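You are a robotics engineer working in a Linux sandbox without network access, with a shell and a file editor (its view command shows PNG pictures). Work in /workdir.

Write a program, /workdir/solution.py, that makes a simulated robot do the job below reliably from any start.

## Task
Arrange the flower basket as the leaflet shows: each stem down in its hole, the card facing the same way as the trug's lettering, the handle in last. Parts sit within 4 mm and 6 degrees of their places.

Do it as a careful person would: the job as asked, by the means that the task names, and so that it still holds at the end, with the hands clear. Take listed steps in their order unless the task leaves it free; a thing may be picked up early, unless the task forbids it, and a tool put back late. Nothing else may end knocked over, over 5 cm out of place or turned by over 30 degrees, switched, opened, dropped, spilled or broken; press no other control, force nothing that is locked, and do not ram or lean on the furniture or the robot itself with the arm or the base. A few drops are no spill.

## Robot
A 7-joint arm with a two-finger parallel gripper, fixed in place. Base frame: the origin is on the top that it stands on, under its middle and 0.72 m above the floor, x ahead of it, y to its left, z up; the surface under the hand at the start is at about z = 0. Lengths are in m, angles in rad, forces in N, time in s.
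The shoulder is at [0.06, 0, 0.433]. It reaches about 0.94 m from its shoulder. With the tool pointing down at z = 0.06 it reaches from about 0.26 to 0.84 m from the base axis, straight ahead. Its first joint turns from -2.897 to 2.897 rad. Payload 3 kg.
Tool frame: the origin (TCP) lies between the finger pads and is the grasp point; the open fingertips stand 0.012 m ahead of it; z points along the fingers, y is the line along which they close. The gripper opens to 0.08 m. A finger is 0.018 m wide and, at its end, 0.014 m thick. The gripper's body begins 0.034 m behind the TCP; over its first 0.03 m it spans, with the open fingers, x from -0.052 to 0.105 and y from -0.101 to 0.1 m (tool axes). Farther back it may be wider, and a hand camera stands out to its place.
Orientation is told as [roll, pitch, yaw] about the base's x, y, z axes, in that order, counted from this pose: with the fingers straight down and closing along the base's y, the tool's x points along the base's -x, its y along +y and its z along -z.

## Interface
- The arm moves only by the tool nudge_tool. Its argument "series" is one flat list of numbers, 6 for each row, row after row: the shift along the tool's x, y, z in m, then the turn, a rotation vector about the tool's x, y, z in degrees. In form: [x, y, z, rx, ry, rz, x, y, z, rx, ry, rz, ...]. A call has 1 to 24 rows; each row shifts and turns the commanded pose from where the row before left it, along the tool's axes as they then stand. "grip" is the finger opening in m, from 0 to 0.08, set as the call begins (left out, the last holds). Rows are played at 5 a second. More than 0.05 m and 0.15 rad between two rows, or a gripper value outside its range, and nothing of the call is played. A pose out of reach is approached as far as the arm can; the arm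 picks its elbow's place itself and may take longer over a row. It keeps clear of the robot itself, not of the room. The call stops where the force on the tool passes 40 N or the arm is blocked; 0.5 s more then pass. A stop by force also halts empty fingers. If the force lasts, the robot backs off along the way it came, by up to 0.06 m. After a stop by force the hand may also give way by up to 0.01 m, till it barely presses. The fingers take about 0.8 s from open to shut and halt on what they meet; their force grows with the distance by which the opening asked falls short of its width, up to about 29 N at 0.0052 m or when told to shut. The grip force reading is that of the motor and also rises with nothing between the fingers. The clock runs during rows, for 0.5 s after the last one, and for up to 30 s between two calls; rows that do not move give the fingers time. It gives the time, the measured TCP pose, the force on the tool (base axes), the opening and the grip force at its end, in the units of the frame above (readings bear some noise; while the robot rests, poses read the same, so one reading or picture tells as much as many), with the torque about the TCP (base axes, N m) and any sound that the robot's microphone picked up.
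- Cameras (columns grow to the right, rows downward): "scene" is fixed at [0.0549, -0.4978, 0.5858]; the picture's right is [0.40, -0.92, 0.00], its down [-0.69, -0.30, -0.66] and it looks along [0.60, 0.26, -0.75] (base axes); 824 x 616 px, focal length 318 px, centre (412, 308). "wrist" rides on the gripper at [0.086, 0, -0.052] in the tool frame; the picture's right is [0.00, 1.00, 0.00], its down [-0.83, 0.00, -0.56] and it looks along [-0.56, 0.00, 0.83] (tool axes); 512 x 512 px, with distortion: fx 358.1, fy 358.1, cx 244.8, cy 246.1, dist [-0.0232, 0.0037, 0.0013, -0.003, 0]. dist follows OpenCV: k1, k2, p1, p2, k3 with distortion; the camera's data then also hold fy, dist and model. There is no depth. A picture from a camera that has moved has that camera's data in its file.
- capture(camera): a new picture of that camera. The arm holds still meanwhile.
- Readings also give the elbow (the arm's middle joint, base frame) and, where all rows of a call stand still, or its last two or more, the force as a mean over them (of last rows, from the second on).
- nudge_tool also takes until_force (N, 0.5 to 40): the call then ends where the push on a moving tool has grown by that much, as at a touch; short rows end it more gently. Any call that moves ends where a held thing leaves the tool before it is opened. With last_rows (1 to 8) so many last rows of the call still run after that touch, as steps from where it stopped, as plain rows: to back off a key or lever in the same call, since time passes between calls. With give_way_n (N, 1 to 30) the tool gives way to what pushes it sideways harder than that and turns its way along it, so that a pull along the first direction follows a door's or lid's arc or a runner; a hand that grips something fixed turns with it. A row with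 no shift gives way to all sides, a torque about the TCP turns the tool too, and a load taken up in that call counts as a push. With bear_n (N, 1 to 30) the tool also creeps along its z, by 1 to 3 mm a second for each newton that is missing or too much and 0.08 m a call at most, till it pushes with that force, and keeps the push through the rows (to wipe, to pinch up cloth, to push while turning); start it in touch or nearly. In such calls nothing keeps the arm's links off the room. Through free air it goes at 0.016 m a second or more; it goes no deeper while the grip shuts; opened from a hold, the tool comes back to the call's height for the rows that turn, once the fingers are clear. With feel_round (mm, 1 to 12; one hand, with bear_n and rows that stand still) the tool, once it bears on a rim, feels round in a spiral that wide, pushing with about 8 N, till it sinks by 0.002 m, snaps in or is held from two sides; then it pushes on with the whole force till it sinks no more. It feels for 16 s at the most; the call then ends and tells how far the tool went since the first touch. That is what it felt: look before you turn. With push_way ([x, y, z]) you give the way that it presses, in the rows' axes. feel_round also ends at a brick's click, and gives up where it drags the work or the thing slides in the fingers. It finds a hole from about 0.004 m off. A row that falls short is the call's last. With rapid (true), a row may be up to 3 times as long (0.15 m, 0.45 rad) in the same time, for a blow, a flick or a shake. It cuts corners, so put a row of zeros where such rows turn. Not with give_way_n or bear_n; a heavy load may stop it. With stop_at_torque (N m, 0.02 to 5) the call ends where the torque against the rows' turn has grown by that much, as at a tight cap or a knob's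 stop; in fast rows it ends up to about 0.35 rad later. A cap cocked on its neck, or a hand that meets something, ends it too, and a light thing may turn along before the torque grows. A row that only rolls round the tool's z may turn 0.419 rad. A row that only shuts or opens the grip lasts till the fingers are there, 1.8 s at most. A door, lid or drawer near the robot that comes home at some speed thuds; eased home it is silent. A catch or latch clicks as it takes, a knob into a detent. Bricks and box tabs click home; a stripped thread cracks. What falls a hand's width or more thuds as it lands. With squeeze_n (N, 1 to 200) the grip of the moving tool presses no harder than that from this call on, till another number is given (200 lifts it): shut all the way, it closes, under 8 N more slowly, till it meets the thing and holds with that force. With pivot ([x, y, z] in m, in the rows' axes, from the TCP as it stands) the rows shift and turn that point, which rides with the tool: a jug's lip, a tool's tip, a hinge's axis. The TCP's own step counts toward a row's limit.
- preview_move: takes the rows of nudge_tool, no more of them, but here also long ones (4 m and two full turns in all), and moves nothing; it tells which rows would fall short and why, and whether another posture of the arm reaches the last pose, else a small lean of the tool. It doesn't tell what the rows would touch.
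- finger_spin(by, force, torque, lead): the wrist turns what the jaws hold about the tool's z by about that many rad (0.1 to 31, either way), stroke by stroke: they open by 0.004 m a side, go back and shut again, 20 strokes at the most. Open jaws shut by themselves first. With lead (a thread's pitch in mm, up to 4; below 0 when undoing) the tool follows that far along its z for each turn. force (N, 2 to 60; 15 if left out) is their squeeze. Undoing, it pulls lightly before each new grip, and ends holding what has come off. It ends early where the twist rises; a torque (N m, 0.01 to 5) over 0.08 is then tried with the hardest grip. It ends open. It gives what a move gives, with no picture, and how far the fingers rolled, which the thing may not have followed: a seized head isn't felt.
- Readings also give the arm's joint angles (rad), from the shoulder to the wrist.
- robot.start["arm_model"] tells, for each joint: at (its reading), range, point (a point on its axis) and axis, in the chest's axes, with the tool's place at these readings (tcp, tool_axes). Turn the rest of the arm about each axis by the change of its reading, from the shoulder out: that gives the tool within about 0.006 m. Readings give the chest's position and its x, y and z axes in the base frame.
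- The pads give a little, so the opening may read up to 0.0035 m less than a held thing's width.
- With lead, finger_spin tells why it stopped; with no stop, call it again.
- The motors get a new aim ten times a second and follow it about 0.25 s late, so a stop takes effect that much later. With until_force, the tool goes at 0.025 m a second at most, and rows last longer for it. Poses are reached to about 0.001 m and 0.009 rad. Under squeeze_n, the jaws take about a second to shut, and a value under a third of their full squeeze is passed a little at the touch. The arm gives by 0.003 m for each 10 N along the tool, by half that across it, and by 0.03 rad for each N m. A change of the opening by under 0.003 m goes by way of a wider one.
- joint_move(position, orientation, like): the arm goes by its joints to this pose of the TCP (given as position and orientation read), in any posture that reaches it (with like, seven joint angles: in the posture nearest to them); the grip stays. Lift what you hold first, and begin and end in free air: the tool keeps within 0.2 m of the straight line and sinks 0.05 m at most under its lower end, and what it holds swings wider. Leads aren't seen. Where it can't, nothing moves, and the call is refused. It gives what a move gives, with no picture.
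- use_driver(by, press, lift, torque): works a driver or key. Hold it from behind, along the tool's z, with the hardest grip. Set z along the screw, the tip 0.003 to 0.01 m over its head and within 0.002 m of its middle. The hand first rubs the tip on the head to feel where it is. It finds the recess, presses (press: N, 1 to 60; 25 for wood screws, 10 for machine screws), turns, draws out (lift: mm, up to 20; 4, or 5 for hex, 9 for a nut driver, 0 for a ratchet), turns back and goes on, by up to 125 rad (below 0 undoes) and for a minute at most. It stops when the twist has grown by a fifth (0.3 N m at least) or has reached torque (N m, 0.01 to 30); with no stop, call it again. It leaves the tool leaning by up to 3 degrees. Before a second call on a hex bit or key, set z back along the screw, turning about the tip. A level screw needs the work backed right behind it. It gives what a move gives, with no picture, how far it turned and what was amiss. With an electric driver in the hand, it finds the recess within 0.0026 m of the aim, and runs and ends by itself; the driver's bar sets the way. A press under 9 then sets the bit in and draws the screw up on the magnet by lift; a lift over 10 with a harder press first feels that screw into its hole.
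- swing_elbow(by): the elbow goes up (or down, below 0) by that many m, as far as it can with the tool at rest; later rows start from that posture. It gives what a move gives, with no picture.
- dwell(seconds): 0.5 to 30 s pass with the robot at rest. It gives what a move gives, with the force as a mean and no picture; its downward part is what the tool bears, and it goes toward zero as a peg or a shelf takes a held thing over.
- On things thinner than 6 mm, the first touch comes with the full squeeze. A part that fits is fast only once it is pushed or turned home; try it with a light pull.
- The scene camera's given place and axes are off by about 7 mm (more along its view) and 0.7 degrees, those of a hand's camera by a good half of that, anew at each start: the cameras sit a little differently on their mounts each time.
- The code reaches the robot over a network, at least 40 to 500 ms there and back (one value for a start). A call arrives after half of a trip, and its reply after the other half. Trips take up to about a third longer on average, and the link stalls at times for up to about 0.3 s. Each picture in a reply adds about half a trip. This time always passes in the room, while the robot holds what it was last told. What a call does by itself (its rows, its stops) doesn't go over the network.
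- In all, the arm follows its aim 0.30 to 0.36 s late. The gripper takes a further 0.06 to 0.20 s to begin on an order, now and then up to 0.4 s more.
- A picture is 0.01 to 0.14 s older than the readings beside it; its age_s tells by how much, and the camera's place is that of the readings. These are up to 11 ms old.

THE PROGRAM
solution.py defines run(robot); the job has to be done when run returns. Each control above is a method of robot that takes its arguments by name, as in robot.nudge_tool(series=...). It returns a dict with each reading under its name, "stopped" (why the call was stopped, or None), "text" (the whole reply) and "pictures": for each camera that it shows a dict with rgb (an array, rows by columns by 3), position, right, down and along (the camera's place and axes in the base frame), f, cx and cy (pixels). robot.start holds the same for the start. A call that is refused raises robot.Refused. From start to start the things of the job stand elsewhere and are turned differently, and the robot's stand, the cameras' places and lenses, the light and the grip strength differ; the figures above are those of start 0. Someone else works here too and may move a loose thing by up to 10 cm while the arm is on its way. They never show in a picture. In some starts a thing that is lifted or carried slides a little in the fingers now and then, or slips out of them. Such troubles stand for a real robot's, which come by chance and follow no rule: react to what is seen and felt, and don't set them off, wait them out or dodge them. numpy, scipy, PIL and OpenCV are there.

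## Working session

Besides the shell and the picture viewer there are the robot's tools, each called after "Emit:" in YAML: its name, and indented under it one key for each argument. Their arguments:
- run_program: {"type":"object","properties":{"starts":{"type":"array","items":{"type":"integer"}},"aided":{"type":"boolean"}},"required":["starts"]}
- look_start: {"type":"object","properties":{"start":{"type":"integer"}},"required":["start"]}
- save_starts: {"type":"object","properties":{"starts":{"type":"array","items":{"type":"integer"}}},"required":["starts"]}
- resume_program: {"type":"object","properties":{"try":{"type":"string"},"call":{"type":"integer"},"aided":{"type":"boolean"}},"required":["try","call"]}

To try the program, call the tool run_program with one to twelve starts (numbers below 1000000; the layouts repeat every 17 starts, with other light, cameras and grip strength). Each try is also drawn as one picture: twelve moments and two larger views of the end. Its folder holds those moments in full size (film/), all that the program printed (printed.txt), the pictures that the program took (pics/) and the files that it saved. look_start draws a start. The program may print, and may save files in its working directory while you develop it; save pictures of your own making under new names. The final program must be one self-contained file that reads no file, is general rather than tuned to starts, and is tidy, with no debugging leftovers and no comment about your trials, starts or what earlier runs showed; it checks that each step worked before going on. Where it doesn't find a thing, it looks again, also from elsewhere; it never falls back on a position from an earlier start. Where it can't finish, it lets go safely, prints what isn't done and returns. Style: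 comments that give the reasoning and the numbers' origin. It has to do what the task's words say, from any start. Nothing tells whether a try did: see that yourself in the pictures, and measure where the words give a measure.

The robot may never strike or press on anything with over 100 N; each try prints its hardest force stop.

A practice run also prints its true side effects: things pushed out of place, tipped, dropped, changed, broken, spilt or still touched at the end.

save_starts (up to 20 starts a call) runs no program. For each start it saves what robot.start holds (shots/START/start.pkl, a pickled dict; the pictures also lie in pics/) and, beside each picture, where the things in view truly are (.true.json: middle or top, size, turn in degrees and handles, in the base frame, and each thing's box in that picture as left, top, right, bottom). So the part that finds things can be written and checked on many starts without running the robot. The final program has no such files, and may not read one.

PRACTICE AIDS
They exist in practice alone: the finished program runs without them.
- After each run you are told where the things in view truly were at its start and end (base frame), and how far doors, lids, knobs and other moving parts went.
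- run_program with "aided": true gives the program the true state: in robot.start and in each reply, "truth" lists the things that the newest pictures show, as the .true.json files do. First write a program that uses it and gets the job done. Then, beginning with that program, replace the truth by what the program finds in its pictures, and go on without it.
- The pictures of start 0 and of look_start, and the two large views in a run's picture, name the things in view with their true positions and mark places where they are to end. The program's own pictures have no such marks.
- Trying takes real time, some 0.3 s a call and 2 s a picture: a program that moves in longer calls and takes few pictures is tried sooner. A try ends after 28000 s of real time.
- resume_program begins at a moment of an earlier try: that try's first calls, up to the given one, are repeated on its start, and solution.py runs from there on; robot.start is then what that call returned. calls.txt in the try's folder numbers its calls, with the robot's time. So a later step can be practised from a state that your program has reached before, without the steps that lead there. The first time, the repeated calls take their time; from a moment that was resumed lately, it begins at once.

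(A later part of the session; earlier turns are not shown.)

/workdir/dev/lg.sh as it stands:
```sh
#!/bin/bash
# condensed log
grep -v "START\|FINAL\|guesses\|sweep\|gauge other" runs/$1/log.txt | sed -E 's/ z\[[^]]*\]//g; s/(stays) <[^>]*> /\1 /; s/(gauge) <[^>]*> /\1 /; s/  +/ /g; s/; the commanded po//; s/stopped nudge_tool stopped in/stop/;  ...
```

```bash
cd /workdir; cat parts/90_hand.py parts/95_job.py
```

```text
# ---------------------------------------------------------------------------------------------
# The hand: picking up, setting in and laying down.
# ---------------------------------------------------------------------------------------------

TOUCH = 4  # N: well over the force reading's noise of 1 N, and harmless to foam and wire


class Feeler:
    """Works out where a hole is from the heights at which a tip lands round it: on the chamfer it
    lands the deeper the nearer it is. Offsets are along and across the way in which a held thing
    can slide between the pads; the camera measures that way to 2.5 mm, the other to 1 mm."""

    STEP = 0.0004

    def __init__(self, slot):
        self.slot = slot
        self.x, self.y, self.z = np.meshgrid(*(np.arange(-count, count + 1) * self.STEP for count in (25, 12, 15)),
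                                             indexing="ij")
        self.odds = (1 + ((self.x / 0.0025) ** 2 + (self.y / 0.001) ** 2 + (self.z / 0.002) ** 2) / 4) ** -3

    def best(self):
        """The offset at which the tip is most likely to go in."""
        odds = ndimage.gaussian_filter(self.odds.sum(2), 0.6 * self.slot.play / self.STEP, mode="constant")
        at = np.unravel_index(odds.argmax(), odds.shape)
        return np.array([self.x[at][0], self.y[at][0]])

    def landed(self, offset, depth):
        off = np.hypot(self.x - offset[0], self.y - offset[1])
        misfit = (np.maximum(self.slot.chamfer - off, 0) + self.z - depth) / 0.0005
        self.odds *= (0.03 + ramp(off, self.slot.play, 0.001)) * (1 + misfit ** 2 / 4) ** -2.5


class Hand:
    """Handles one thing at a time, and raises a Mishap where a step is not as it should be."""

    def __init__(self, arm, eyes, world):
        self.arm, self.eyes, self.world = arm, eyes, world
        self.hold = self.grasp = None  # grasp: the tool's pose in the held thing's frame
        self.gripped = 0.0             # the width that the fingers read when they took it
        self.doubted = np.zeros(6)     # the two ends of the last thing that seemed to have moved

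    def _carry(self, thing, grasp):
        self.world.held, self.grasp = thing, grasp
        own = inverse(grasp) if thing else None
        self.arm.load = Thing(thing.kind, own).balls(np.eye(4)) if thing else NO_BALLS
        self.eyes.held = [carry(own, part.points) for part in thing.kind.parts] if thing else []

    def keep(self):
        """Makes sure that the held thing is still between the fingers."""
        if self.world.held and "left the tool" in (self.arm.stopped or ""):
            self.arm.grip(0)  # from a gentle squeeze they would be slow to show it
        if self.world.held and self.arm.width < 0.3 * self.gripped:
            name = self.world.held.kind.name
            self._carry(None, None)
            raise Mishap(f"the {name} slipped out", self.arm.tool[:3, 3])

    def _go(self, joints, stops):
        """Goes to the first of some stops, if need be by way of a higher place; tells whether it could."""
        arm, obstacles = self.arm, self.world.obstacles()
        for _ in range(2):
            arrived = arm.go(joints, stops, obstacles, 6)
            self.keep()
            if arrived:
                return True
            arm.withdraw(obstacles, 0.2)
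            self.keep()
        return False

    # -- Picking up ----------------------------------------------------------------------------

    def _check(self, thing):
        """Makes sure that a thing has not been moved. One picture may mislead, so it is overruled
        if a search has since found the thing at the same place again."""
        ends = np.append(thing.frame[:3, 3], thing.anchor)
        if not self.world.stays(thing, [self.eyes.snap()]) and norm(ends - self.doubted) > 0.005:
            self.doubted = ends
            self.world.things.remove(thing)
            raise Mishap(f"the {thing.kind.name} is no longer where it was", thing.anchor)

    def pick(self, thing, hold, move):
        arm, world, name = self.arm, self.world, thing.kind.name
        arm.withdraw(world.obstacles())
        arm.grip(hold.opening)
        if not self._go(move.joints, move.stops):
            raise Mishap(f"the arm found no way to the {name}")
        planned = thing.frame
        self._check(thing)
        before, at, after = thing.frame @ inverse(planned) @ np.array(move.stops)
        self.eyes.pictures.clear()
        if arm.line(before, shifted(at, 0.2 * (before - at)[:3, 3]), step=0.005, rest=0, until_force=TOUCH):
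            arm.line(at, step=0.0025, until_force=TOUCH)
        reached = gap_between(at, arm.tool)[0] < 0.004
        if reached and lies_flat(thing) and not arm.stopped:
            arm.shift(-0.01 * UP, step=0.0005, until_force=TOUCH)
        off = inverse(at) @ arm.tool
        note("reached", thing, np.round(1000 * off[:3, 3], 1), arm.force)
        # The pads give by up to 3.5 mm, and a chenille head squeezes to under half its width. A
        # brick that is taken aslant only swings into line once it is off the table.
        widest = hold.width + (0.008 if thing.kind is BRICK and hold.rough else 0.003)
        if not reached or not 0.2 * hold.width < arm.grip(0, hold.squeeze) < widest:
            note("no grip", arm.width)
            arm.grip(hold.opening)
            arm.line(before, step=0.01)
            world.things.remove(thing)
            raise Mishap(f"the fingers did not get the {name}", thing.anchor)
        note("gripped", arm.width, hold.width)
        world.things.remove(thing)
        self.hold, self.gripped = hold, arm.width
        self._carry(thing, hold.tool @ pose(off[:3, 3] * (1, 0, 1)))  # the fingers centre it
        free = arm.line(shifted(arm.aim, (after - at)[:3, 3]), step=0.004, until_force=3 * TOUCH)
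        self.keep()
        if not free:
            self.let_go(arm.tool @ inverse(self.grasp))
            raise Mishap(f"the {name} did not come free", thing.anchor)
        if hold.squeeze < FULL and thing.kind not in FLOWERS:
            arm.grip(0)
        arm.withdraw(world.obstacles())
        self.keep()

    def _gauge(self):
        """Takes a picture, and measures in it how the held thing sits; tells whether that is sure."""
        arm, picture = self.arm, self.eyes.shoot()
        thing = Thing(self.world.held.kind, arm.tool @ inverse(self.grasp))
        middles, halves, _ = hand_boxes(arm.width, body=False)
        fingers = Obstacles([Shape(list(zip(arm.tool @ pose(middles), halves)))])
        gauge = gauge_flower if thing.kind in FLOWERS else gauge_rigid
        pivot = pose(self.hold.point, self.grasp[:3, :3])
        frame, sure = gauge(thing, pivot, picture, fingers)
        change = inverse(thing.frame @ pivot) @ frame @ pivot
        note("gauge", thing, Thing(thing.kind, frame), np.round(1000 * change[:3, 3], 1), np.round(np.degrees(turn_of(change[:3, :3])), 1), arm.width)
        self._carry(self.world.held, inverse(frame) @ arm.tool)
        self.eyes.keep(picture)
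        return sure

    # -- Setting down --------------------------------------------------------------------------

    def let_go(self, frame):
        """Opens the fingers just enough, and draws them back; the thing is then taken to be at frame."""
        arm, thing = self.arm, self.world.held
        arm.grip(self.hold.width + RELEASE)
        self._carry(None, None)
        arm.line(backed(arm.aim, 0.04), step=0.008, until_force=2 * TOUCH)
        thing.frame = frame
        self.world.things.append(thing)
        self.eyes.pictures.clear()

    def _plan(self, goals, costs):
        move = best_setting(self.arm, self.world.held.kind, goals, costs, self.grasp, self.hold.width,
                            self.world.obstacles())
        if move is None:
            raise Mishap(f"there is no room to set the {self.world.held.kind.name} down as it is held")
        return move

    def _show(self, move):
        """Gauges the held thing close to where it is to go, with none of the other things behind
        its lower end and, if that can be, with the trug in view. Tells whether the gauge is sure."""
        arm, hover, kind = self.arm, move.stops[0], self.world.held.kind
        obstacles, screens = self.world.obstacles(), self.world.screens()
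        offsets = np.concatenate([length * cone(0, 0.6, 1.1, count=8) for length in (0.04, 0.08, 0.13)])
        tools = shifted(hover, offsets)
        gaps = np.minimum(obstacles.hand_gap(tools, hand_boxes(arm.width)), obstacles.load_gap(tools, arm.load))
        costs = np.where(gaps > 0.008, 4 * norm(offsets) + 20 * np.maximum(0.03 - gaps, 0), np.inf)
        probes = lattice(0, 0, np.linspace(-0.015, 0.03, 10)) if kind in STEMS else kind.marks[-1][1]
        trug = carry(self.world.one(TRUG).frame, TRUG.marks[0][1])
        for index in np.flatnonzero(np.isfinite(costs)):
            points, eye = carry(tools[index] @ inverse(self.grasp), probes), carry(tools[index], self.eyes.mount[:3, 3])
            behind = points + np.geomspace(0.01, 0.5, 30)[:, None, None] * unit(points - eye)
            costs[index] += 3 * (screens.point_gap(behind).min(0) < 0.005).mean() \
                - (2 if kind is BRICK else 0.5) * self.eyes.in_view(tools[index], trug)
        for index in cheapest(costs)[:8]:
            joints = arm.follows(move.joints, [hover, tools[index]], obstacles)
            if joints is not None:
                self._go(joints, [tools[index], *move.stops])
                break
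        self.eyes.pictures.clear()
        return self._gauge()

    def set_in(self, basket, slot):
        """Brings the held thing over a slot, feels it in, and lets go. If the basket seems to have
        moved, or the thing does not go in, it takes a closer look and tries again."""
        for attempt in range(3):
            if attempt:
                self.world.review(basket.goal(slot)[:3, 3])
                self.keep()
            sure = self._show(self._plan(*basket.goals(slot)))
            move = self._plan(*basket.goals(slot))
            if not self._go(move.joints, move.stops):
                continue
            own = inverse(basket.goal(slot)) @ move.stops[1] @ inverse(self.grasp)
            self.eyes.snap()
            if (basket.stays(self.eyes.pictures) or attempt) and self._feel_in(slot, basket.goal(slot) @ own, own[2, 3], sure):
                return self.let_go(basket.goal(slot) @ shifted(own, -own[2, 3] * UP))
        raise Mishap(f"the {slot.kind.name} did not go into its place")

    def _feel_in(self, slot, goal, short, sure):
        """Lowers the held thing to a goal that is short of home; tells whether it went in. Where
        it lands on the rim, it is lifted and tried where the hole is then likeliest. A tip that
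        the camera is not sure of may miss the brick altogether, so it must touch the hole's bottom."""
        arm, feeler, tip = self.arm, Feeler(slot), inverse(self.grasp)[:3, 3]
        along, mouth = across(arm.tool[:3, 1])[0], goal[:3, 3] + (slot.depth - short) * UP
        axes = np.array([along, np.cross(UP, along), -UP])
        clear, probing = 0.005, not sure and short < 0.001
        for _ in range(6):
            above = shifted(goal @ self.grasp, feeler.best() @ axes[:2] + (slot.depth - short + clear) * UP)
            if arm.line(above, step=0.005, until_force=slot.push):
                arm.trim(above, tip)
                note("above", Thing(slot.kind, arm.tool @ inverse(self.grasp)))
                for way, step, rest in ((clear + 0.006, 0.001, 0), (slot.depth - short - 0.006, 0.002, 1), (0.007, 0.001, 1))[:2 + probing]:
                    if not arm.shift(-way * UP, step=step, rest=rest, until_force=slot.push):
                        break
            self.keep()
            *offset, depth = axes @ (carry(arm.tool, tip) - mouth)
            note("felt", Thing(slot.kind, arm.tool @ inverse(self.grasp)), np.round(1000 * np.array(offset), 1), "depth", 1000 * depth, "of", slot.depth - short, arm.force, probing, bool(arm.stopped))
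            # The height in the fingers is good to about 3 mm. A stem that misses the brick may land
            # on the trug's rim, 8 mm short of a hole's depth.
            if depth > slot.depth - short - (0.005 if slot.kind in STEMS else 0.008) and (arm.stopped or not probing):
                return True
            # A stem that binds halfway drops home once it is let go; pulled, it would lift the brick.
            if slot.kind in STEMS and sure and depth > 0.012:
                return True
            if not -0.008 < depth < 0.009:
                break  # it is not on a chamfer: it has turned in the fingers, or something is in the way
            feeler.landed(offset, depth)
            clear = max(0.003, 0.003 - depth)
            arm.shift((clear + depth) * UP, step=0.005, rest=0)
        arm.shift(max(mouth[2] + 0.02 - carry(arm.tool, tip)[2], 0.005) * UP, step=0.005)
        return False

    def put_down(self, goals, costs):
        """Sets the held thing on the table at the best of some goals, and finds how it came to rest."""
        arm, world, thing = self.arm, self.world, self.world.held
        move = self._plan(goals, costs)
        if not self._go(move.joints, move.stops):
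            raise Mishap(f"the arm found no way to put the {thing.kind.name} down")
        if arm.line(shifted(move.stops[1], 0.008 * UP), step=0.005, until_force=TOUCH):
            arm.line(move.stops[1], step=0.001, until_force=TOUCH)
        self.keep()
        self.let_go(move.stops[1] @ inverse(self.grasp))
        if not world.confirm(thing):
            world.things.remove(thing)
            raise Mishap(f"the {thing.kind.name} is not where it was put", thing.anchor)


# ---------------------------------------------------------------------------------------------
# The job: which part goes next, and what has to be moved first.
# ---------------------------------------------------------------------------------------------

EASY = 2.2  # a transfer that costs more is so awkward that laying the part down anew is safer
TRIES = 10  # for each of the leaflet's places
DROP = 0.008  # where the fingers would touch the table first, they let go of a flower this high


def resting(kind, yaw):
    """How a part comes to rest on the table, with its head or its middle over the origin."""
    if kind in FLOWERS:
        return lying(kind, np.zeros(3), yaw, tip_floor=None if kind in ROSES else 0)
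    on_back = pose((0, -kind.anchor[1][2], WRAP if kind is HANDLE else STEM), spin((-np.pi / 2, 0, 0)))
    return flat_pose(0, 0, yaw) @ (np.eye(4) if kind is BRICK else on_back)


def usual_hold(kind):
    """The hold that a part at rest on the table is best taken with."""
    if kind in FLOWERS:
        return hold_at(np.mean(kind.drum[:2]) * UP, 0, 2 * kind.drum[2] + 0.016, 0, lean=45)
    return {BRICK: HOLDS[BRICK][0], CARD: OVER_FLAT_CARD[0], HANDLE: hold_at(BAR_Z * UP, 0, 0.04, 0, roll=90)}[kind]


class Job:
    def __init__(self, robot):
        self.arm = Arm(robot)
        self.eyes = Eyes(robot, self.arm)
        self.world = World(self.arm, self.eyes)
        self.basket, self.hand = Basket(self.world), Hand(self.arm, self.eyes, self.world)
        self.laid = Counter()  # how often each part has been laid down anew
        self.lost = Counter()  # how often the part for each slot has had to be searched for
        self.failed = []       # the tool's poses in the picks that went wrong

    # -- Choosing ------------------------------------------------------------------------------

    def grips(self, thing, rough):
        """The grips of a thing. One failure may be chance; with more, grips like it cost much more."""
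        pairs = grips(thing, rough)
        tools, counts = np.reshape([tool for _, tool in pairs], (-1, 4, 4)), np.zeros(len(pairs))
        for failed in self.failed * bool(pairs):
            length, angle = gap_between(failed, tools)
            counts += (length < 0.03) & (angle < 0.3)
        return [(hold._replace(cost=hold.cost + 0.3 * count ** 2), tool) for (hold, tool), count in zip(pairs, counts)]

    def transfer(self, thing, slot, vary=False):
        """The cost, the hold and the pick that bring a thing straight to a slot, or None."""
        obstacles, pairs = self.world.obstacles(thing), self.grips(thing, rough=False)
        if vary and pairs:
            pairs = varied(thing, pairs, obstacles)
        return pairs and best_transfer(self.arm, thing, pairs, *self.basket.goals(slot), obstacles,
                                       lambda hold: unseen_tip(hold) * (thing.kind in STEMS))

    def any_pick(self, thing, obstacles, to_lay=False):
        """A hold and a pick, however rough, that get a thing off its place, or None; if asked,
        one in which the hand stays over the table as it lays the thing down."""
        pairs = self.grips(thing, rough=True)
        if to_lay:
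            frames = twins(thing.kind, shifted(resting(thing.kind, 0), (0.5, 0, DROP)))
            pairs = [(hold, tool) for hold, tool in pairs if workable(frames @ hold.tool, 0.001).any()]
        found = list(itertools.islice(picks(self.arm, thing, pairs, obstacles), 1)) if pairs else []
        if pairs and (not found or to_lay and found[0][1].cost > EASY):
            found += itertools.islice(picks(self.arm, thing, varied(thing, pairs, obstacles), obstacles), 1)
        return min(found, key=lambda each: each[1].cost, default=None)

    def resting_places(self, kind, avoid=()):
        """Frames in which a part can be laid on free table and be taken again with a good hold,
        and their costs. Only the table between the base and the things is sure to be there."""
        world, axes = self.world, self.world.one(LEAFLET).frame
        known = carry(inverse(axes), np.vstack([np.zeros(3)] + [thing.points for thing in world.things]))
        low, high = known.min(0)[:2] + 0.02, known.max(0)[:2] - 0.02
        spots = carry(axes, lattice(*(np.arange(a, b, 0.025) for a, b in zip(low, high)), 0))
        obstacles = Obstacles(world.obstacles().shapes + self.basket.to_come())
        around = Obstacles(obstacles.shapes[1:])  # all but the table
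        spots = spots[(around.point_gap(spots + 0.01 * UP) > 0.035) & (np.abs(norm(spots) - 0.55) < 0.27)]
        balls = Thing(kind, np.eye(4)).balls(np.eye(4))[::3]
        usual, goals, goal_costs = usual_hold(kind), [], []
        # Each a height, a slant and a cost: a flat thing may be let go aslant, with its tip on the table.
        releases = [(0.001, 0, 0), (DROP, 0, 1)] + [(0.001, 0.5, 2), (0.001, 1, 4)] * (kind in STANDS)
        # The hold decides which headings the arm can serve, so each heading offers its best places.
        for yaw in np.arange(12) * np.pi / 6:
            frames = shifted(resting(kind, yaw), spots)
            tips = carry(inverse(axes), frames[:, :3, 3])[:, :2]
            frames = frames[((tips > low) & (tips < high)).all(1)]
            tools, free = frames @ usual.tool, around.load_gap(frames, balls)
            gaps = np.minimum(*(around.hand_gap(backed(tools, by), hand_boxes(usual.opening)) for by in (0, BACK_OFF)))
            costs = np.where((free > 0.015) & (gaps > 0.008), 15 * (0.06 - free) + 20 * np.maximum(0.03 - gaps, 0), np.inf)
            for place in avoid:
                costs += 10 * np.maximum(0.3 - norm((frames[:, :3, 3] - place)[:, :2]), 0)
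            own = cheapest(costs)[:75:3]
            costs = costs[own] + (self.arm.reachable(tools[own], obstacles, effort=0)[1] if len(own) else 0)
            for best, (height, slant, extra) in itertools.product(cheapest(costs)[:4], releases):
                goals += list(twins(kind, shifted(frames[own[best]], height * UP) @ pose(rotation=spin((slant, 0, 0)))))
                goal_costs += [costs[best] + extra] * (len(goals) - len(goal_costs))
        return np.reshape(goals, (-1, 4, 4)), np.array(goal_costs)

    # -- Doing ---------------------------------------------------------------------------------

    @contextlib.contextmanager
    def holding(self, thing, hold, move):
        """Picks a thing up; the pick counts as failed unless all that follows it goes well."""
        self.failed.append(move.stops[1])
        self.hand.pick(thing, hold, move)
        yield
        self.failed.pop()

    def lay_anew(self, thing, avoid=(), depth=0):
        """Moves a part to free table, and before it a flower that is in its way; tells whether it could."""
        found = self.any_pick(thing, self.world.obstacles(thing), to_lay=True)
        if found:
            note("LAY ANEW", thing, nm(found[0]), found[1].cost)
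            with self.holding(thing, *found):
                self.hand.put_down(*self.resting_places(thing.kind, avoid))
            self.laid[thing] += 1
            return True
        return depth < 2 and self.make_way(thing, avoid, depth)

    def make_way(self, thing, avoid=(), depth=0):
        """Moves the nearest flower without which a thing can be picked up; tells whether it could."""
        near = sorted((other for other in self.basket.loose(*FLOWERS)
                       if other is not thing and norm(other.middle - thing.middle) < 0.3),
                      key=lambda other: norm(other.middle - thing.middle))
        for group in [[other] for other in near[:4]] + [near]:
            if group and self.any_pick(thing, self.world.obstacles(thing, *group)):
                return any(self.lay_anew(other, (*avoid, thing.middle), depth + 1) for other in group)
        return False

    def save_hemmed_in(self):
        """Moves the flowers that the growing basket would put out of reach."""
        world, basket = self.world, self.basket
        for thing in basket.loose(*FLOWERS):
            if not self.laid[thing] and Obstacles([world.one(TRUG).shape()]).point_gap(thing.points).min() < 0.2:
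                last = [slot for slot in STEPS if slot.kind is thing.kind][-1]
                now = world.obstacles(thing)
                if not self.any_pick(thing, Obstacles(now.shapes + basket.to_come(last))) and self.any_pick(thing, now):
                    self.lay_anew(thing)

    def advance(self, slot):
        """Fills a slot, or does one thing that brings that nearer."""
        world, loose = self.world, self.basket.loose(slot.kind)
        if not loose:
            self.lost[slot] += 1
            if self.lost[slot] > 2:
                raise Trouble(f"no {slot.kind.name} can be found")
            raise Mishap(f"no {slot.kind.name} was found", world.one(TRUG).anchor)
        # A fallen card or handle may have to go by way of its block.
        fallen = slot.kind in STANDS and not loose[0].upright
        for goal, vary in itertools.product([slot, STANDS[slot.kind]] if fallen else [slot], (False, True)):
            plans = [(*plan, thing) for thing in loose for plan in [self.transfer(thing, goal, vary)] if plan]
            cost, hold, pick, thing = min(plans, key=lambda plan: plan[0], default=(np.inf, None, None, None))
            note("PLAN", goal.name, cost, thing, hold and nm(hold))
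            awkward = cost > EASY if slot.kind in FLOWERS else slot.kind is BRICK and vary and not plans
            if awkward and not (thing and self.laid[thing]) \
                    and any(self.lay_anew(each) for each in sorted(loose, key=self.laid.__getitem__)):
                return
            if plans:
                with self.holding(thing, hold, pick):
                    self.hand.set_in(self.basket, goal)
                return self.basket.inspect(thing)
        if not any(self.make_way(thing) for thing in loose):
            raise Mishap(f"the {slot.kind.name} is out of the hand's reach", loose[0].anchor)

    def empty_hand(self):
        """Puts back what a mishap has left in the hand: in its block if it can, else on the table."""
        self.hand.keep()
        thing = self.world.held
        if thing and thing.kind in STANDS:
            try:
                self.hand.set_in(self.basket, STANDS[thing.kind])
            except Mishap:
                if not self.world.held:
                    raise
        if self.world.held:
            back, (goals, costs) = twins(thing.kind, thing.frame), self.resting_places(thing.kind)
            self.hand.put_down(np.concatenate([goals, back]), np.append(costs, [10] * len(back)))

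    def build(self):
        """Takes the leaflet's steps in their order; a part that has come out again goes back first."""
        tries, checked, places, begun = Counter(), None, (), False
        while True:
            try:
                for place in places:
                    self.world.review(place)
                places, undone = (), self.basket.undone()
                tries[tuple(undone[:1])] += 1
                if max(tries.values()) > TRIES:
                    raise Trouble("a step failed too often")
                self.empty_hand()
                if not begun:
                    self.save_hemmed_in()
                    begun = True
                # The whole basket is checked before the handle closes it, and again at the end.
                if len(undone) < 2 and checked != undone:
                    checked = undone
                    self.basket.inspect(*[self.basket.filling(each) for each in STEPS if each not in undone])
                elif undone:
                    self.advance(undone[0])
                else:
                    return
            except Mishap as mishap:
                print(f"Trying again: {mishap}.")
                note("MISHAP", mishap)
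                places = mishap.places

    def finish(self):
        """Leaves the hand empty and clear of everything."""
        for _ in range(2):
            with contextlib.suppress(Mishap, Trouble):
                self.empty_hand()
        if self.world.held:  # with no better place for it, it goes down till it touches
            self.arm.shift(-self.arm.lowest(self.arm.aim) * UP, step=0.005, until_force=TOUCH)
            self.hand.let_go(self.arm.tool @ inverse(self.hand.grasp))
        self.arm.withdraw(self.world.obstacles(), 0.25)
```

```bash
cd /workdir; dev/lg.sh 025_start77 185 | grep -v "rows \[\|went \[\|POSTURE\|follow\|big <\|sweep\|guesses\|settle\|stays <[tbhpr]" | awk '/PLAN card/{f=1} f' | head -48; cat parts/82_basket.py parts/88_gauge.py
```

```text
[147|311|39] PLAN card in hole 3 of the front row 0.764 <card [ 0.214 -0.275 0.045] err[-0.2 0.1 -0. ] dtilt-1 dyaw-0.2> 9/w40/z66/o58
[152|325|40] stays <card [ 0.214 -0.275 0.045] err[-0.2 0.2 -0.1] dtilt-1 dyaw-0.3> 1 0.608 0.806 8.74e-05
[154|331|40] reached <card [ 0.214 -0.275 0.045] err[-0.2 0.2 -0.1] dtilt-1 dyaw-0.3> [0.1 0.4 0.4] [ 0.2 -0.1 -0.1]
[155|334|40] gripped 0.0392 0.04
[163|384|84] no route [ 1.995 0.257 -1.538 2.969 0.801 0.152 0.405] [ 1.9802 0.2954 -1.4915 2.9531 0.93 0.183 0.3112]
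[169|445|96] stop row 13: the held thing left the toolse is now the measured on [-0.2, -0.1, -1.0]
[169|445|96] SOUND ['heard: thud']
[170|446|96] MISHAP the card slipped out
[176|456|97] stays <flower board [0.61 0.268 0.017] err[ 0.4 -0.2 -0. ] dtilt0 dyaw-0.0> 2 0.964 0.97 0.000439
[176|456|97] stays <sunflower [0.348 0.306 0.015] err[-0.3 0.8 0.4] dtilt-0> 3 0.522 1 0.00488
[176|456|98] stays <daisy [0.524 0.389 0.015] err[ 0.7 0.3 -0.5] dtilt-0> 3 0.813 1 0.000244
[190|495|101] front <card [0.293 0.256 0.006] err[0.6 0.3 0.5] dtilt-5 dyaw179.9> -4
[190|495|101] PLAN card in hole 3 of the front row inf None None
[190|495|101] PLAN card in hole 3 of the front row inf None None
[190|495|101] PLAN card in its block inf None None
[190|495|101] PLAN card in its block inf None None
[190|495|102] LAY ANEW <red rose [0.333 0.238 0.015] err[-1.2 -0.1 -0. ] dtilt-0> -90/w4/z34/o20 0.864
[195|507|102] reached <red rose [0.334 0.238 0.015] err[ 0.5 -0.2 -0. ] dtilt-0> [-0.4 -0.7 -0.2] [0.8 0.1 0.2]
[196|509|102] gripped 0.0013 0.004
[208|537|104] PLAN card in hole 3 of the front row 1.67 <card [0.293 0.256 0.006] err[0.6 0.3 0.5] dtilt-5 dyaw-0.1> -75/w40/z63/o54
[211|544|104] stays <card [0.293 0.257 0.005] err[1. 0.5 0.5] dtilt-5 dyaw-1.2> 1 0.626 1 0.00134
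[214|554|104] stop row 17: touch [0.9, -1.1, 1.3]
[214|554|104] reached <card [0.293 0.257 0.005] err[1. 0.5 0.5] dtilt-5 dyaw-1.2> [ 1.3 -1.3 6.3] [ 0.9 -1.1 1.3]
[215|556|104] gripped 0.0388 0.04
[219|566|105] gauge rigid 1 1
[219|566|105] gauge <card [0.28 0.14 0.19] err[-0.4 -0.4 1.1] dtilt-1 dyaw0.3> [0.3 0. 1.4] [-0.6 -5.4 0.8] 0.0388
[219|566|105] MISHAP there is no room to set the card down as it is held
[231|605|108] front <card [0.287 0.166 0.005] err[-0. 0. 1.2] dtilt-0 dyaw-0.1> 2
[231|605|108] PLAN card in hole 3 of the front row 1.85 <card [0.287 0.166 0.005] err[-0. 0. 1.2] dtilt-0 dyaw-0.1> -75/w40/z63/o54
[234|612|109] stays <card [0.287 0.165 0.005] err[ 0.2 -0.9 1.2] dtilt-0 dyaw0.3> 1 0.66 1 0.00109
[237|621|109] stop row 9: touchs [0.2, 0.1, 0.2]
[237|621|109] reached <card [0.287 0.165 0.005] err[ 0.2 -0.9 1.2] dtilt-0 dyaw0.3> [ 0.7 -0. 2.1] [0.2 0.1 0.2]
[238|623|109] no grip 0
[240|627|109] MISHAP the fingers did not get the card
[256|663|111] front <card [0.298 0.162 0.006] err[0.2 0.5 2.3] dtilt-2 dyaw-179.5> -3
[256|663|111] PLAN card in hole 3 of the front row 1.93 <card [0.298 0.162 0.006] err[0.2 0.5 2.3] dtilt-2 dyaw0.5> -75/w40/z63/o54
[259|672|112] stays <card [0.298 0.162 0.006] err[0.4 0.7 2.2] dtilt-2 dyaw1.2> 1 0.592 1 0.000651
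[262|681|112] stop row 12: touch [0.2, 0.0, 0.8]
[262|681|112] reached <card [0.298 0.162 0.006] err[0.4 0.7 2.2] dtilt-2 dyaw1.2> [1.9 0.1 4.3] [0.2 0. 0.8]
[263|682|112] no grip 0
[265|687|112] MISHAP the fingers did not get the card
[283|731|115] front <card [0.308 0.156 0.005] err[ 0.2 -0. 1. ] dtilt-8 dyaw179.7> -4
[283|731|115] PLAN card in hole 3 of the front row inf None None
[283|731|115] PLAN card in hole 3 of the front row inf None None
[283|731|115] PLAN card in its block inf None None
[283|731|115] PLAN card in its block inf None None
[283|731|116] MISHAP the card is out of the hand's reach
[288|739|116] stays <card [0.308 0.156 0.005] err[0.3 0.1 0.9] dtilt-8 dyaw0.1> 2 0.965 1 0.000309


# ---------------------------------------------------------------------------------------------
# The basket: the leaflet's steps, and whether they are done.
# ---------------------------------------------------------------------------------------------

# A part's place in the trug's frame; how deep it sits there; how far off the middle it still
# goes in, and how far off it still lands on the chamfer; and the push (N) that tells a landing.
Slot = namedtuple("Slot", "name kind place depth play chamfer push")
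STEMS = (CARD, *FLOWERS)


def hole(kind, column, row):
    name = f"{kind.name} in hole {column + 3} of the {'back' if row > 0 else 'front'} row"
    place = (column * HOLE_PITCH, row * HOLE_ROW, TRUG_FLOOR + BRICK_TOP - HOLE_DEPTH)
    # A soft head gives way in the fingers, so that its stem slides in from farther off.
    return Slot(name, kind, place, HOLE_DEPTH, 0.0012 if kind is CARD else 0.0025, 0.0042, 5)


# The leaflet: the brick; red, pink, card, pink, red in front; lavender, daisy, sunflower, daisy,
# lavender behind; the handle. Within a row, what is lower or more hemmed in goes first.
STEPS = (Slot("brick in the trug", BRICK, (0, 0, TRUG_FLOOR), 0.038, 0.0016, 0.0028, 5),
         hole(CARD, 0, -1), hole(PINK_ROSE, -1, -1), hole(PINK_ROSE, 1, -1),
         hole(RED_ROSE, -2, -1), hole(RED_ROSE, 2, -1),
         hole(DAISY, -1, 1), hole(DAISY, 1, 1), hole(SUNFLOWER, 0, 1),
         hole(LAVENDER, -2, 1), hole(LAVENDER, 2, 1),
         Slot("handle in the trug", HANDLE, (0, 0, 0.022), 0.028, 0.0012, 0.004, 6))
# The blocks on the handle board, where the card and the handle can stand to be taken anew.
STANDS = {kind: Slot(f"{kind.name} in its block", kind, place, HOLE_DEPTH, 0.0012, 0.004, 5)
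          for kind, place in HOMES.items()}


class Basket:
    def __init__(self, world):
        self.world = world

    def goal(self, slot):
        """A part's frame when it is home. The brick has some play, so its holes go by itself."""
        if slot in STANDS.values():
            return self.world.home(slot.kind)
        trug = self.world.one(TRUG).frame
        brick = self.filling(STEPS[0]) if slot.kind in STEMS else None
        if not brick:
            return trug @ pose(slot.place)
        frame = brick.frame if brick.frame[:3, 0] @ trug[:3, 0] > 0 else brick.frame @ HALF_TURN
        return pose(carry(frame, slot.place - TRUG_FLOOR * UP), trug[:3, :3])

    def goals(self, slot):
        """Frames at which the fingers may let go of a part, and their costs. A stem that is 10 mm
        into its hole drops home by itself, which leaves the hand more room; the card could turn."""
        goal = self.goal(slot)
        frames = goal @ pose(rotation=yaws(15)) if slot is STANDS[CARD] else twins(slot.kind, goal)
        shorts = {0: 0, 0.007: 0.15, 0.014: 0.4} if slot.kind in FLOWERS else {0: 0}
        return (np.concatenate([shifted(frames, short * UP) for short in shorts]),
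                np.repeat(list(shorts.values()), len(frames)))

    def filling(self, slot):
        """The thing that is home in a slot, or None. The task allows 4 mm and 6 degrees. A flower
        is judged by its head: in its hole it leans by 4 degrees at most, or 10 mm."""
        goal = self.goal(slot)
        for thing in self.world.all_of(slot.kind):
            if slot.kind in FLOWERS:
                home = thing.upright and norm((thing.anchor - Thing(slot.kind, goal).anchor) * (0.5, 0.5, 1)) < 0.006
            else:
                length, angle = gap_between(thing.frame, twins(slot.kind, goal))
                home = length[0] < 0.004 and angle.min() < np.radians(5.5)
            if home:
                return thing
        return None

    def undone(self):
        return [slot for slot in STEPS if not self.filling(slot)]

    def loose(self, *kinds):
        home = [self.filling(slot) for slot in STEPS]
        return [thing for thing in self.world.all_of(*kinds) if thing not in home]

    def to_come(self, before=None):
        """The shapes of the parts that are still to be set in, up to a slot."""
        return [Thing(slot.kind, self.goal(slot)).shape()
                for slot in itertools.takewhile(lambda slot: slot is not before, self.undone())]

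    def stays(self, pictures):
        """Whether the trug and its brick are where they were; small changes are taken up."""
        world = self.world
        return all(world.stays(thing, pictures) for thing in (world.one(TRUG), self.filling(STEPS[0])) if thing)

    def inspect(self, *things):
        """Looks at parts that have been set in, and measures those that have a way to face."""
        world, place = self.world, self.world.one(TRUG).anchor
        all_views = [world.near_views(thing, 1 if thing.kind in FLOWERS else 2) for thing in things]
        if not self.stays(showing(world.eyes.pictures, place)[:4]):
            raise Mishap("the trug is no longer where it was", place)
        for thing, views in zip(things, all_views):
            if not world.stays(thing, views):
                world.things.remove(thing)
                raise Mishap(f"the {thing.kind.name} is not in its place", thing.anchor)
            if thing.kind is CARD:
                tell_front(thing, views, world.screens(thing))


# ---------------------------------------------------------------------------------------------
# Gauging: how a thing sits in the fingers. The pads leave it free to slide in their plane and to
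# turn about the line between them. The pivot is the gripped point with the tool's axes.
# ---------------------------------------------------------------------------------------------

# In the hand the card's tip matters most, so it is a part of its own. Its top rim is left out:
# in the hand's shade either of its two edges may look like the outline.
HELD_CARD = replace(CARD, parts=[CARD.parts[0], Part("wood", lathe((4, 1.95), (45.5, 1.95)), 0.003),
                                 Part("wood", lathe((0, 0.3), (0.25, 1), (1, 1.7), (2, 1.95)), 0.0002)])
CARD_RIM = (-0.03, -0.005, 0.072), (0.03, 0.002, 0.077)
BORE = 0.0015  # a hole looks dark from this far down, under its chamfer


def slipped(frame, pivot, slides, turns):
    """The frames of a held thing after some slides along its own z and turns between the pads."""
    return frame @ pivot @ pose(slides[:, None] * pivot[2, :3], spin(turns[:, None] * (0, 1, 0))) @ inverse(pivot)


def by_holes(frame, picture):
    """A held brick's frame, slid along till its holes lie on the dark spots: its ends seldom show."""
    slides = np.arange(-0.016, 0.016, 0.0002)[:, None] * frame[:3, 0]
    bores = lattice(HOLE_PITCH * np.arange(-2, 3), (-HOLE_ROW, HOLE_ROW), BRICK_TOP - BORE)
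    pixels = picture.pixels(carry(frame, bores)[:, None] + slides)
    shades = np.log(picture.sample(picture.rgb, pixels)[picture.shows(pixels).all(1), :, 1] + 0.02)
    dip = ndimage.gaussian_filter1d(shades.sum(0) - np.median(shades.sum(0)), 8)
    note("holes", len(shades), dip.min(), 1000 * norm(slides[dip.argmin()]))
    return shifted(frame, slides[dip.argmin()]) if dip.min() < -0.5 else frame


def gauge_rigid(thing, pivot, picture, fingers):
    """The frame of a held brick, card or handle, and whether the picture tells it."""

    def fitted(start, cost):
        seen, screens = Thing(thing.kind, start), fingers
        if thing.kind is CARD:
            seen, screens = Thing(HELD_CARD, start), Obstacles(fingers.shapes + [Shape([box(start, *CARD_RIM)])])
        doubts = (0.001, 0.0005, 0.002, 0.03, 0.05, 0.03)
        match, = fit_outlines([Fit(seen, [picture], doubts, pivot, screens)], REACHES[2:])
        return match.found - cost, seen.frame

    # Mostly it sits as it was taken, so a fit from another start has to be clearly better.
    fits = [fitted(thing.frame, 0)]
    if fits[0][0] < 0.9:
        slides, turns, _ = lattice(np.linspace(-0.012, 0.008, 6), np.linspace(-0.7, 0.7, 15), 0).T
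        fits += map(fitted, slipped(thing.frame, pivot, slides, turns), 0.05 + 4 * np.abs(slides) + 0.2 * np.abs(turns))
    merit, frame = max(fits, key=lambda fit: fit[0])
    note("gauge rigid", fits[0][0], merit)
    if merit < 0.25:
        return thing.frame, False
    return by_holes(frame, picture) if thing.kind is BRICK else frame, True


def stem_ends(flower, side, picture):
    """Looks along a flower's stem for its tip and its neck. Yields those that show, each as a point
    in the flower's frame, the picture's row that it is at, and how many rows that may be off."""
    stalk, head = flower.kind.parts[:2]
    zs = np.arange(-0.05, 0.14, 0.00025)
    across_it = np.linspace(-0.003, 0.003, 13)[:, None] * side
    pixels = picture.pixels(carry(flower.frame, zs[:, None] * UP)[:, None] + across_it)
    # Glints wash out the stem's colour, but it stays greener than what is on both sides of it.
    red, green, blue = np.log(ndimage.uniform_filter(picture.sample(picture.rgb, pixels), (7, 2, 1)) + 0.02).T
    tint, greens = green - (red + blue) / 2, picture.sample(picture.mask("green"), pixels)
    thin = ramp(tint[6] - np.maximum(tint[1], tint[12]), 0.045, 0.05)
    thick = np.maximum(greens[:, [2, 10]].mean(1), picture.sample(picture.mask(head.colour), pixels[:, 6]))
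    shown = picture.shows(pixels[:, 6])
    off_green = shown & (greens[:, [0, 12]].max(1) < 0.5)
    # Blur puts the tip 0.6 mm farther out, and the round calyx the neck as much farther in.
    for z, signs, clear, length, within, doubt in (
            (-0.0006, thin, off_green, 32, 0.05, 2),
            (stalk.points[:, 2].max() + 0.0006, thick, shown, 16, 0.012, 4)):
        rise = ndimage.correlate1d(signs, np.repeat([-1, 0, 1], (length, 1, length)) / length)
        rise *= ndimage.minimum_filter1d(clear, length) * np.sqrt(np.maximum(1 - ((zs - z) / within) ** 2, 0))
        note("stem end", z, 1000 * (zs[rise.argmax()] - z), rise.max())
        if rise.max() > 0.55:
            yield z * UP, pixels[rise.argmax(), 6, 1], doubt


def gauge_flower(flower, pivot, picture, fingers):
    """The frame of a held flower, and whether its tip shows. In the shut fingers it looks pressed to
    55 % of its width. Its outline tells how it lies between them, and the ends of its stem how it
    has slid and turned."""
    flatten = pivot @ np.diag([1, 0.55, 1, 1]) @ inverse(pivot)
    parts = [part._replace(points=carry(flatten, part.points)) for part in flower.kind.parts]
    seen = Thing(replace(flower.kind, parts=parts), flower.frame)
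    fit_outlines([Fit(seen, [picture], (1e-5, 0.0005, 1e-5, 0.03, 1e-5, 0.03), pivot, fingers)], REACHES[2:])
    slides, turns, _ = lattice(np.arange(-0.008, 0.0081, 0.0004), np.arange(-0.5, 0.5, 0.002), 0).T
    frames = slipped(seen.frame, pivot, slides, turns)
    # The squeeze pushes a head up to 3 mm along its stem; turns are rare, but may be large.
    costs = 2 * np.log1p((slides / 0.003) ** 2) + 1.5 * np.log1p((turns / 0.015) ** 2)
    ends = list(stem_ends(seen, seen.frame[:3, :3] @ pivot[:3, 1], picture))
    for point, row, doubt in ends:
        costs += ((picture.pixels(carry(frames, point))[:, 1] - row) / doubt) ** 2 / 2
    return frames[costs.argmin()], any(point[2] < 0 for point, _, _ in ends)
```

```bash
cd /workdir; for f in runs/0[12]*/log.txt; do if grep -q "z63" $f; then echo == $f; grep -A14 "PLAN card.*z63" $f | grep "PLAN card\|reached\|gripped\|no grip\|gauge <" | sed 's/  */ /g' | cut -c1-170; fi; done; dev/lg.sh 025_start77 200 | awk '/^\[155\|/{f=1} f' | head -32
```

```text
== runs/012_start0/log.txt
== runs/012_start4/log.txt
== runs/013_start0/log.txt
== runs/013_start11/log.txt
== runs/013_start4/log.txt
== runs/013_start7/log.txt
== runs/013_start9/log.txt
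== runs/014_start17/log.txt
== runs/014_start21/log.txt
== runs/014_start24/log.txt
== runs/014_start28/log.txt
== runs/015_start11/log.txt
[54|140|24] PLAN card in its block 1.12 <card [0.446 0.321 0.001] z[ 0.83 -0.56 -0.06] err[-0.3 -0.2 -1.5] dtilt3 dyaw0.8> -90/w40/z63/o54
[59|154|24] reached <card [0.443 0.323 0.002] z[ 0.83 -0.56 -0.06] FALSE? dtilt5 dyaw2.9> [ 0.9 0.1 -1.6] [-0.8 -0.5 -0.2]
[60|156|24] no grip 0
[69|177|27] PLAN card in hole 3 of the front row inf None None
[69|177|27] PLAN card in hole 3 of the front row inf None None
[69|177|27] PLAN card in its block 1.01 <card [0.501 0.321 0.003] z[ 0.77 -0.64 -0.05] err[-0.1 0.2 -0. ] dtilt3 dyaw0.1> -90/w40/z63/o54
[75|197|28] reached <card [0.5 0.323 0.003] z[ 0.76 -0.64 -0.05] err[-1.4 1.7 0.1] dtilt3 dyaw-0.0> [ 0.4 -0.1 4.6] [ 0.5 -0.4 -0.2]
[76|199|28] gripped 0.0392 0.04
[81|215|29] gauge <card [ 0.307 -0.322 0.23 ] z[-0. -0. 1.] err[-0.6 -0.2 -3.3] dtilt-3 dyaw-0.1> <card [ 0.308 -0.322 0.231] z[0.01 0. 1. ] err[-0.1 -0.2 -2.4] dtilt-3 d
== runs/015_start4/log.txt
== runs/015_start7/log.txt
== runs/017_start38/log.txt
== runs/017_start42/log.txt
== runs/017_start48/log.txt
== runs/017_start50/log.txt
== runs/019_start56/log.txt
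== runs/019_start58/log.txt
== runs/019_start59/log.txt
== runs/019_start66/log.txt
== runs/019_start72/log.txt
== runs/025_start73/log.txt
== runs/025_start75/log.txt
== runs/025_start76/log.txt
== runs/025_start77/log.txt
[208|537|104] PLAN card in hole 3 of the front row 1.67 <card [0.293 0.256 0.006] z[0.36 0.92 0.15] err[0.6 0.3 0.5] dtilt-5 dyaw-0.1> -75/w40/z63/o54
[214|554|104] reached <card [0.293 0.257 0.005] z[0.38 0.91 0.15] err[1. 0.5 0.5] dtilt-5 dyaw-1.2> [ 1.3 -1.3 6.3] [ 0.9 -1.1 1.3]
[215|556|104] gripped 0.0388 0.04
[219|566|105] gauge <card [0.28 0.139 0.19 ] z[-0. 0. 1.] err[ 0.1 -1.3 1.1] dtilt-6 dyaw1.1> <card [0.28 0.14 0.19] z[ 0.06 -0.07 1. ] err[-0.4 -0.4 1.1] dtilt-1 dyaw0.3
[231|605|108] PLAN card in hole 3 of the front row 1.85 <card [0.287 0.166 0.005] z[ 0.01 0.99 -0.1 ] err[-0. 0. 1.2] dtilt-0 dyaw-0.1> -75/w40/z63/o54
[237|621|109] reached <card [0.287 0.165 0.005] z[ 0. 0.99 -0.1 ] err[ 0.2 -0.9 1.2] dtilt-0 dyaw0.3> [ 0.7 -0. 2.1] [0.2 0.1 0.2]
[238|623|109] no grip 0
[256|663|111] PLAN card in hole 3 of the front row 1.93 <card [0.298 0.162 0.006] z[ 0.22 0.97 -0.08] err[0.2 0.5 2.3] dtilt-2 dyaw0.5> -75/w40/z63/o54
[262|681|112] reached <card [0.298 0.162 0.006] z[ 0.21 0.98 -0.08] err[0.4 0.7 2.2] dtilt-2 dyaw1.2> [1.9 0.1 4.3] [0.2 0. 0.8]
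[263|682|112] no grip 0
== runs/025_start78/log.txt
== runs/025_start79/log.txt
== runs/025_start80/log.txt
== runs/025_start81/log.txt
== runs/025_start82/log.txt
== runs/025_start83/log.txt
== runs/025_start84/log.txt
[155|334|40] gripped 0.0392 0.04
[157|338|40] rows [ 0.2619 0.2364 0.0713 2.5119 2.6798 -0.3507 -1.6508]
[157|338|41] rows [ 0.0826 -0.0501 -0.0844 2.9698 -0.8089 0.15 1.5238]
[157|338|41] rows [ 0.0894 -0.05 -0.0915 2.9696 -0.8101 0.1503 1.5247]
[157|338|42] rows [ 0.1022 -0.05 -0.1049 2.9693 -0.8123 0.1508 1.5263]
[157|338|42] rows [ 1.9849 0.277 -1.5079 2.9601 0.8798 0.1679 0.347 ]
[163|384|57] went [4, 'S', 9] True [ 1.995 0.257 -1.538 2.969 0.801 0.152 0.405]
[163|384|57] rows [ 1.9954 0.2527 -1.5372 2.9706 0.8015 0.1483 0.4029]
[163|384|58] rows [ 1.9954 0.2527 -1.5372 2.9706 0.8015 0.1483 0.4029]
[163|384|58] rows [ 1.9998 0.2454 -1.5481 2.9739 0.775 0.1425 0.4217]
[163|384|58] rows [ 2.0017 0.2426 -1.5527 2.9753 0.7641 0.1403 0.4295]
[163|384|58] rows [ 1.9927 0.2579 -1.53 2.9682 0.8197 0.1524 0.3899]
[163|384|58] rows [ 2.0017 0.2426 -1.5527 2.9753 0.7643 0.1403 0.4294]
[163|384|58] rows [ 2.0045 0.2387 -1.5594 2.9769 0.7487 0.1373 0.4405]
[163|384|58] rows [ 2.0008 0.244 -1.5505 2.9746 0.7694 0.1414 0.4258]
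[163|384|58] rows [ 2.001 0.2436 -1.551 2.9748 0.7681 0.1411 0.4267]
[163|384|58] rows [ 1.9895 0.2648 -1.5213 2.9652 0.8425 0.158 0.3736]
[163|384|58] rows [ 2.0033 0.2404 -1.5564 2.9764 0.7555 0.1386 0.4357]
[163|384|58] rows [ 2.001 0.2436 -1.551 2.9748 0.7681 0.1411 0.4267]
[163|384|58] rows [ 2.0032 0.2405 -1.5563 2.9763 0.7559 0.1387 0.4354]
[163|384|72] rows [ 1.9954 0.2527 -1.5372 2.9706 0.8015 0.1483 0.4029]
[163|384|72] rows [ 1.9998 0.2454 -1.5481 2.9739 0.775 0.1425 0.4217]
[163|384|72] rows [ 2.0017 0.2426 -1.5527 2.9753 0.7641 0.1403 0.4295]
[163|384|72] rows [ 1.9927 0.2579 -1.53 2.9682 0.8197 0.1524 0.3899]
[163|384|72] rows [ 2.0017 0.2426 -1.5527 2.9753 0.7643 0.1403 0.4294]
[163|384|73] rows [ 2.0045 0.2387 -1.5594 2.9769 0.7487 0.1373 0.4405]
[163|384|73] rows [ 2.0008 0.244 -1.5505 2.9746 0.7694 0.1414 0.4258]
[163|384|73] rows [ 2.001 0.2436 -1.551 2.9748 0.7681 0.1411 0.4267]
[163|384|73] rows [ 1.9845 0.2784 -1.5066 2.9596 0.8837 0.1689 0.3442]
[163|384|73] rows [ 2.001 0.2436 -1.551 2.9748 0.7681 0.1411 0.4267]
[163|384|73] rows [ 1.9991 0.2466 -1.5462 2.9734 0.7795 0.1435 0.4186]
[163|384|84] no route [ 1.995 0.257 -1.538 2.969 0.801 0.152 0.405] [ 1.9802 0.2954 -1.4915 2.9531 0.93 0.183 0.3112]
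```

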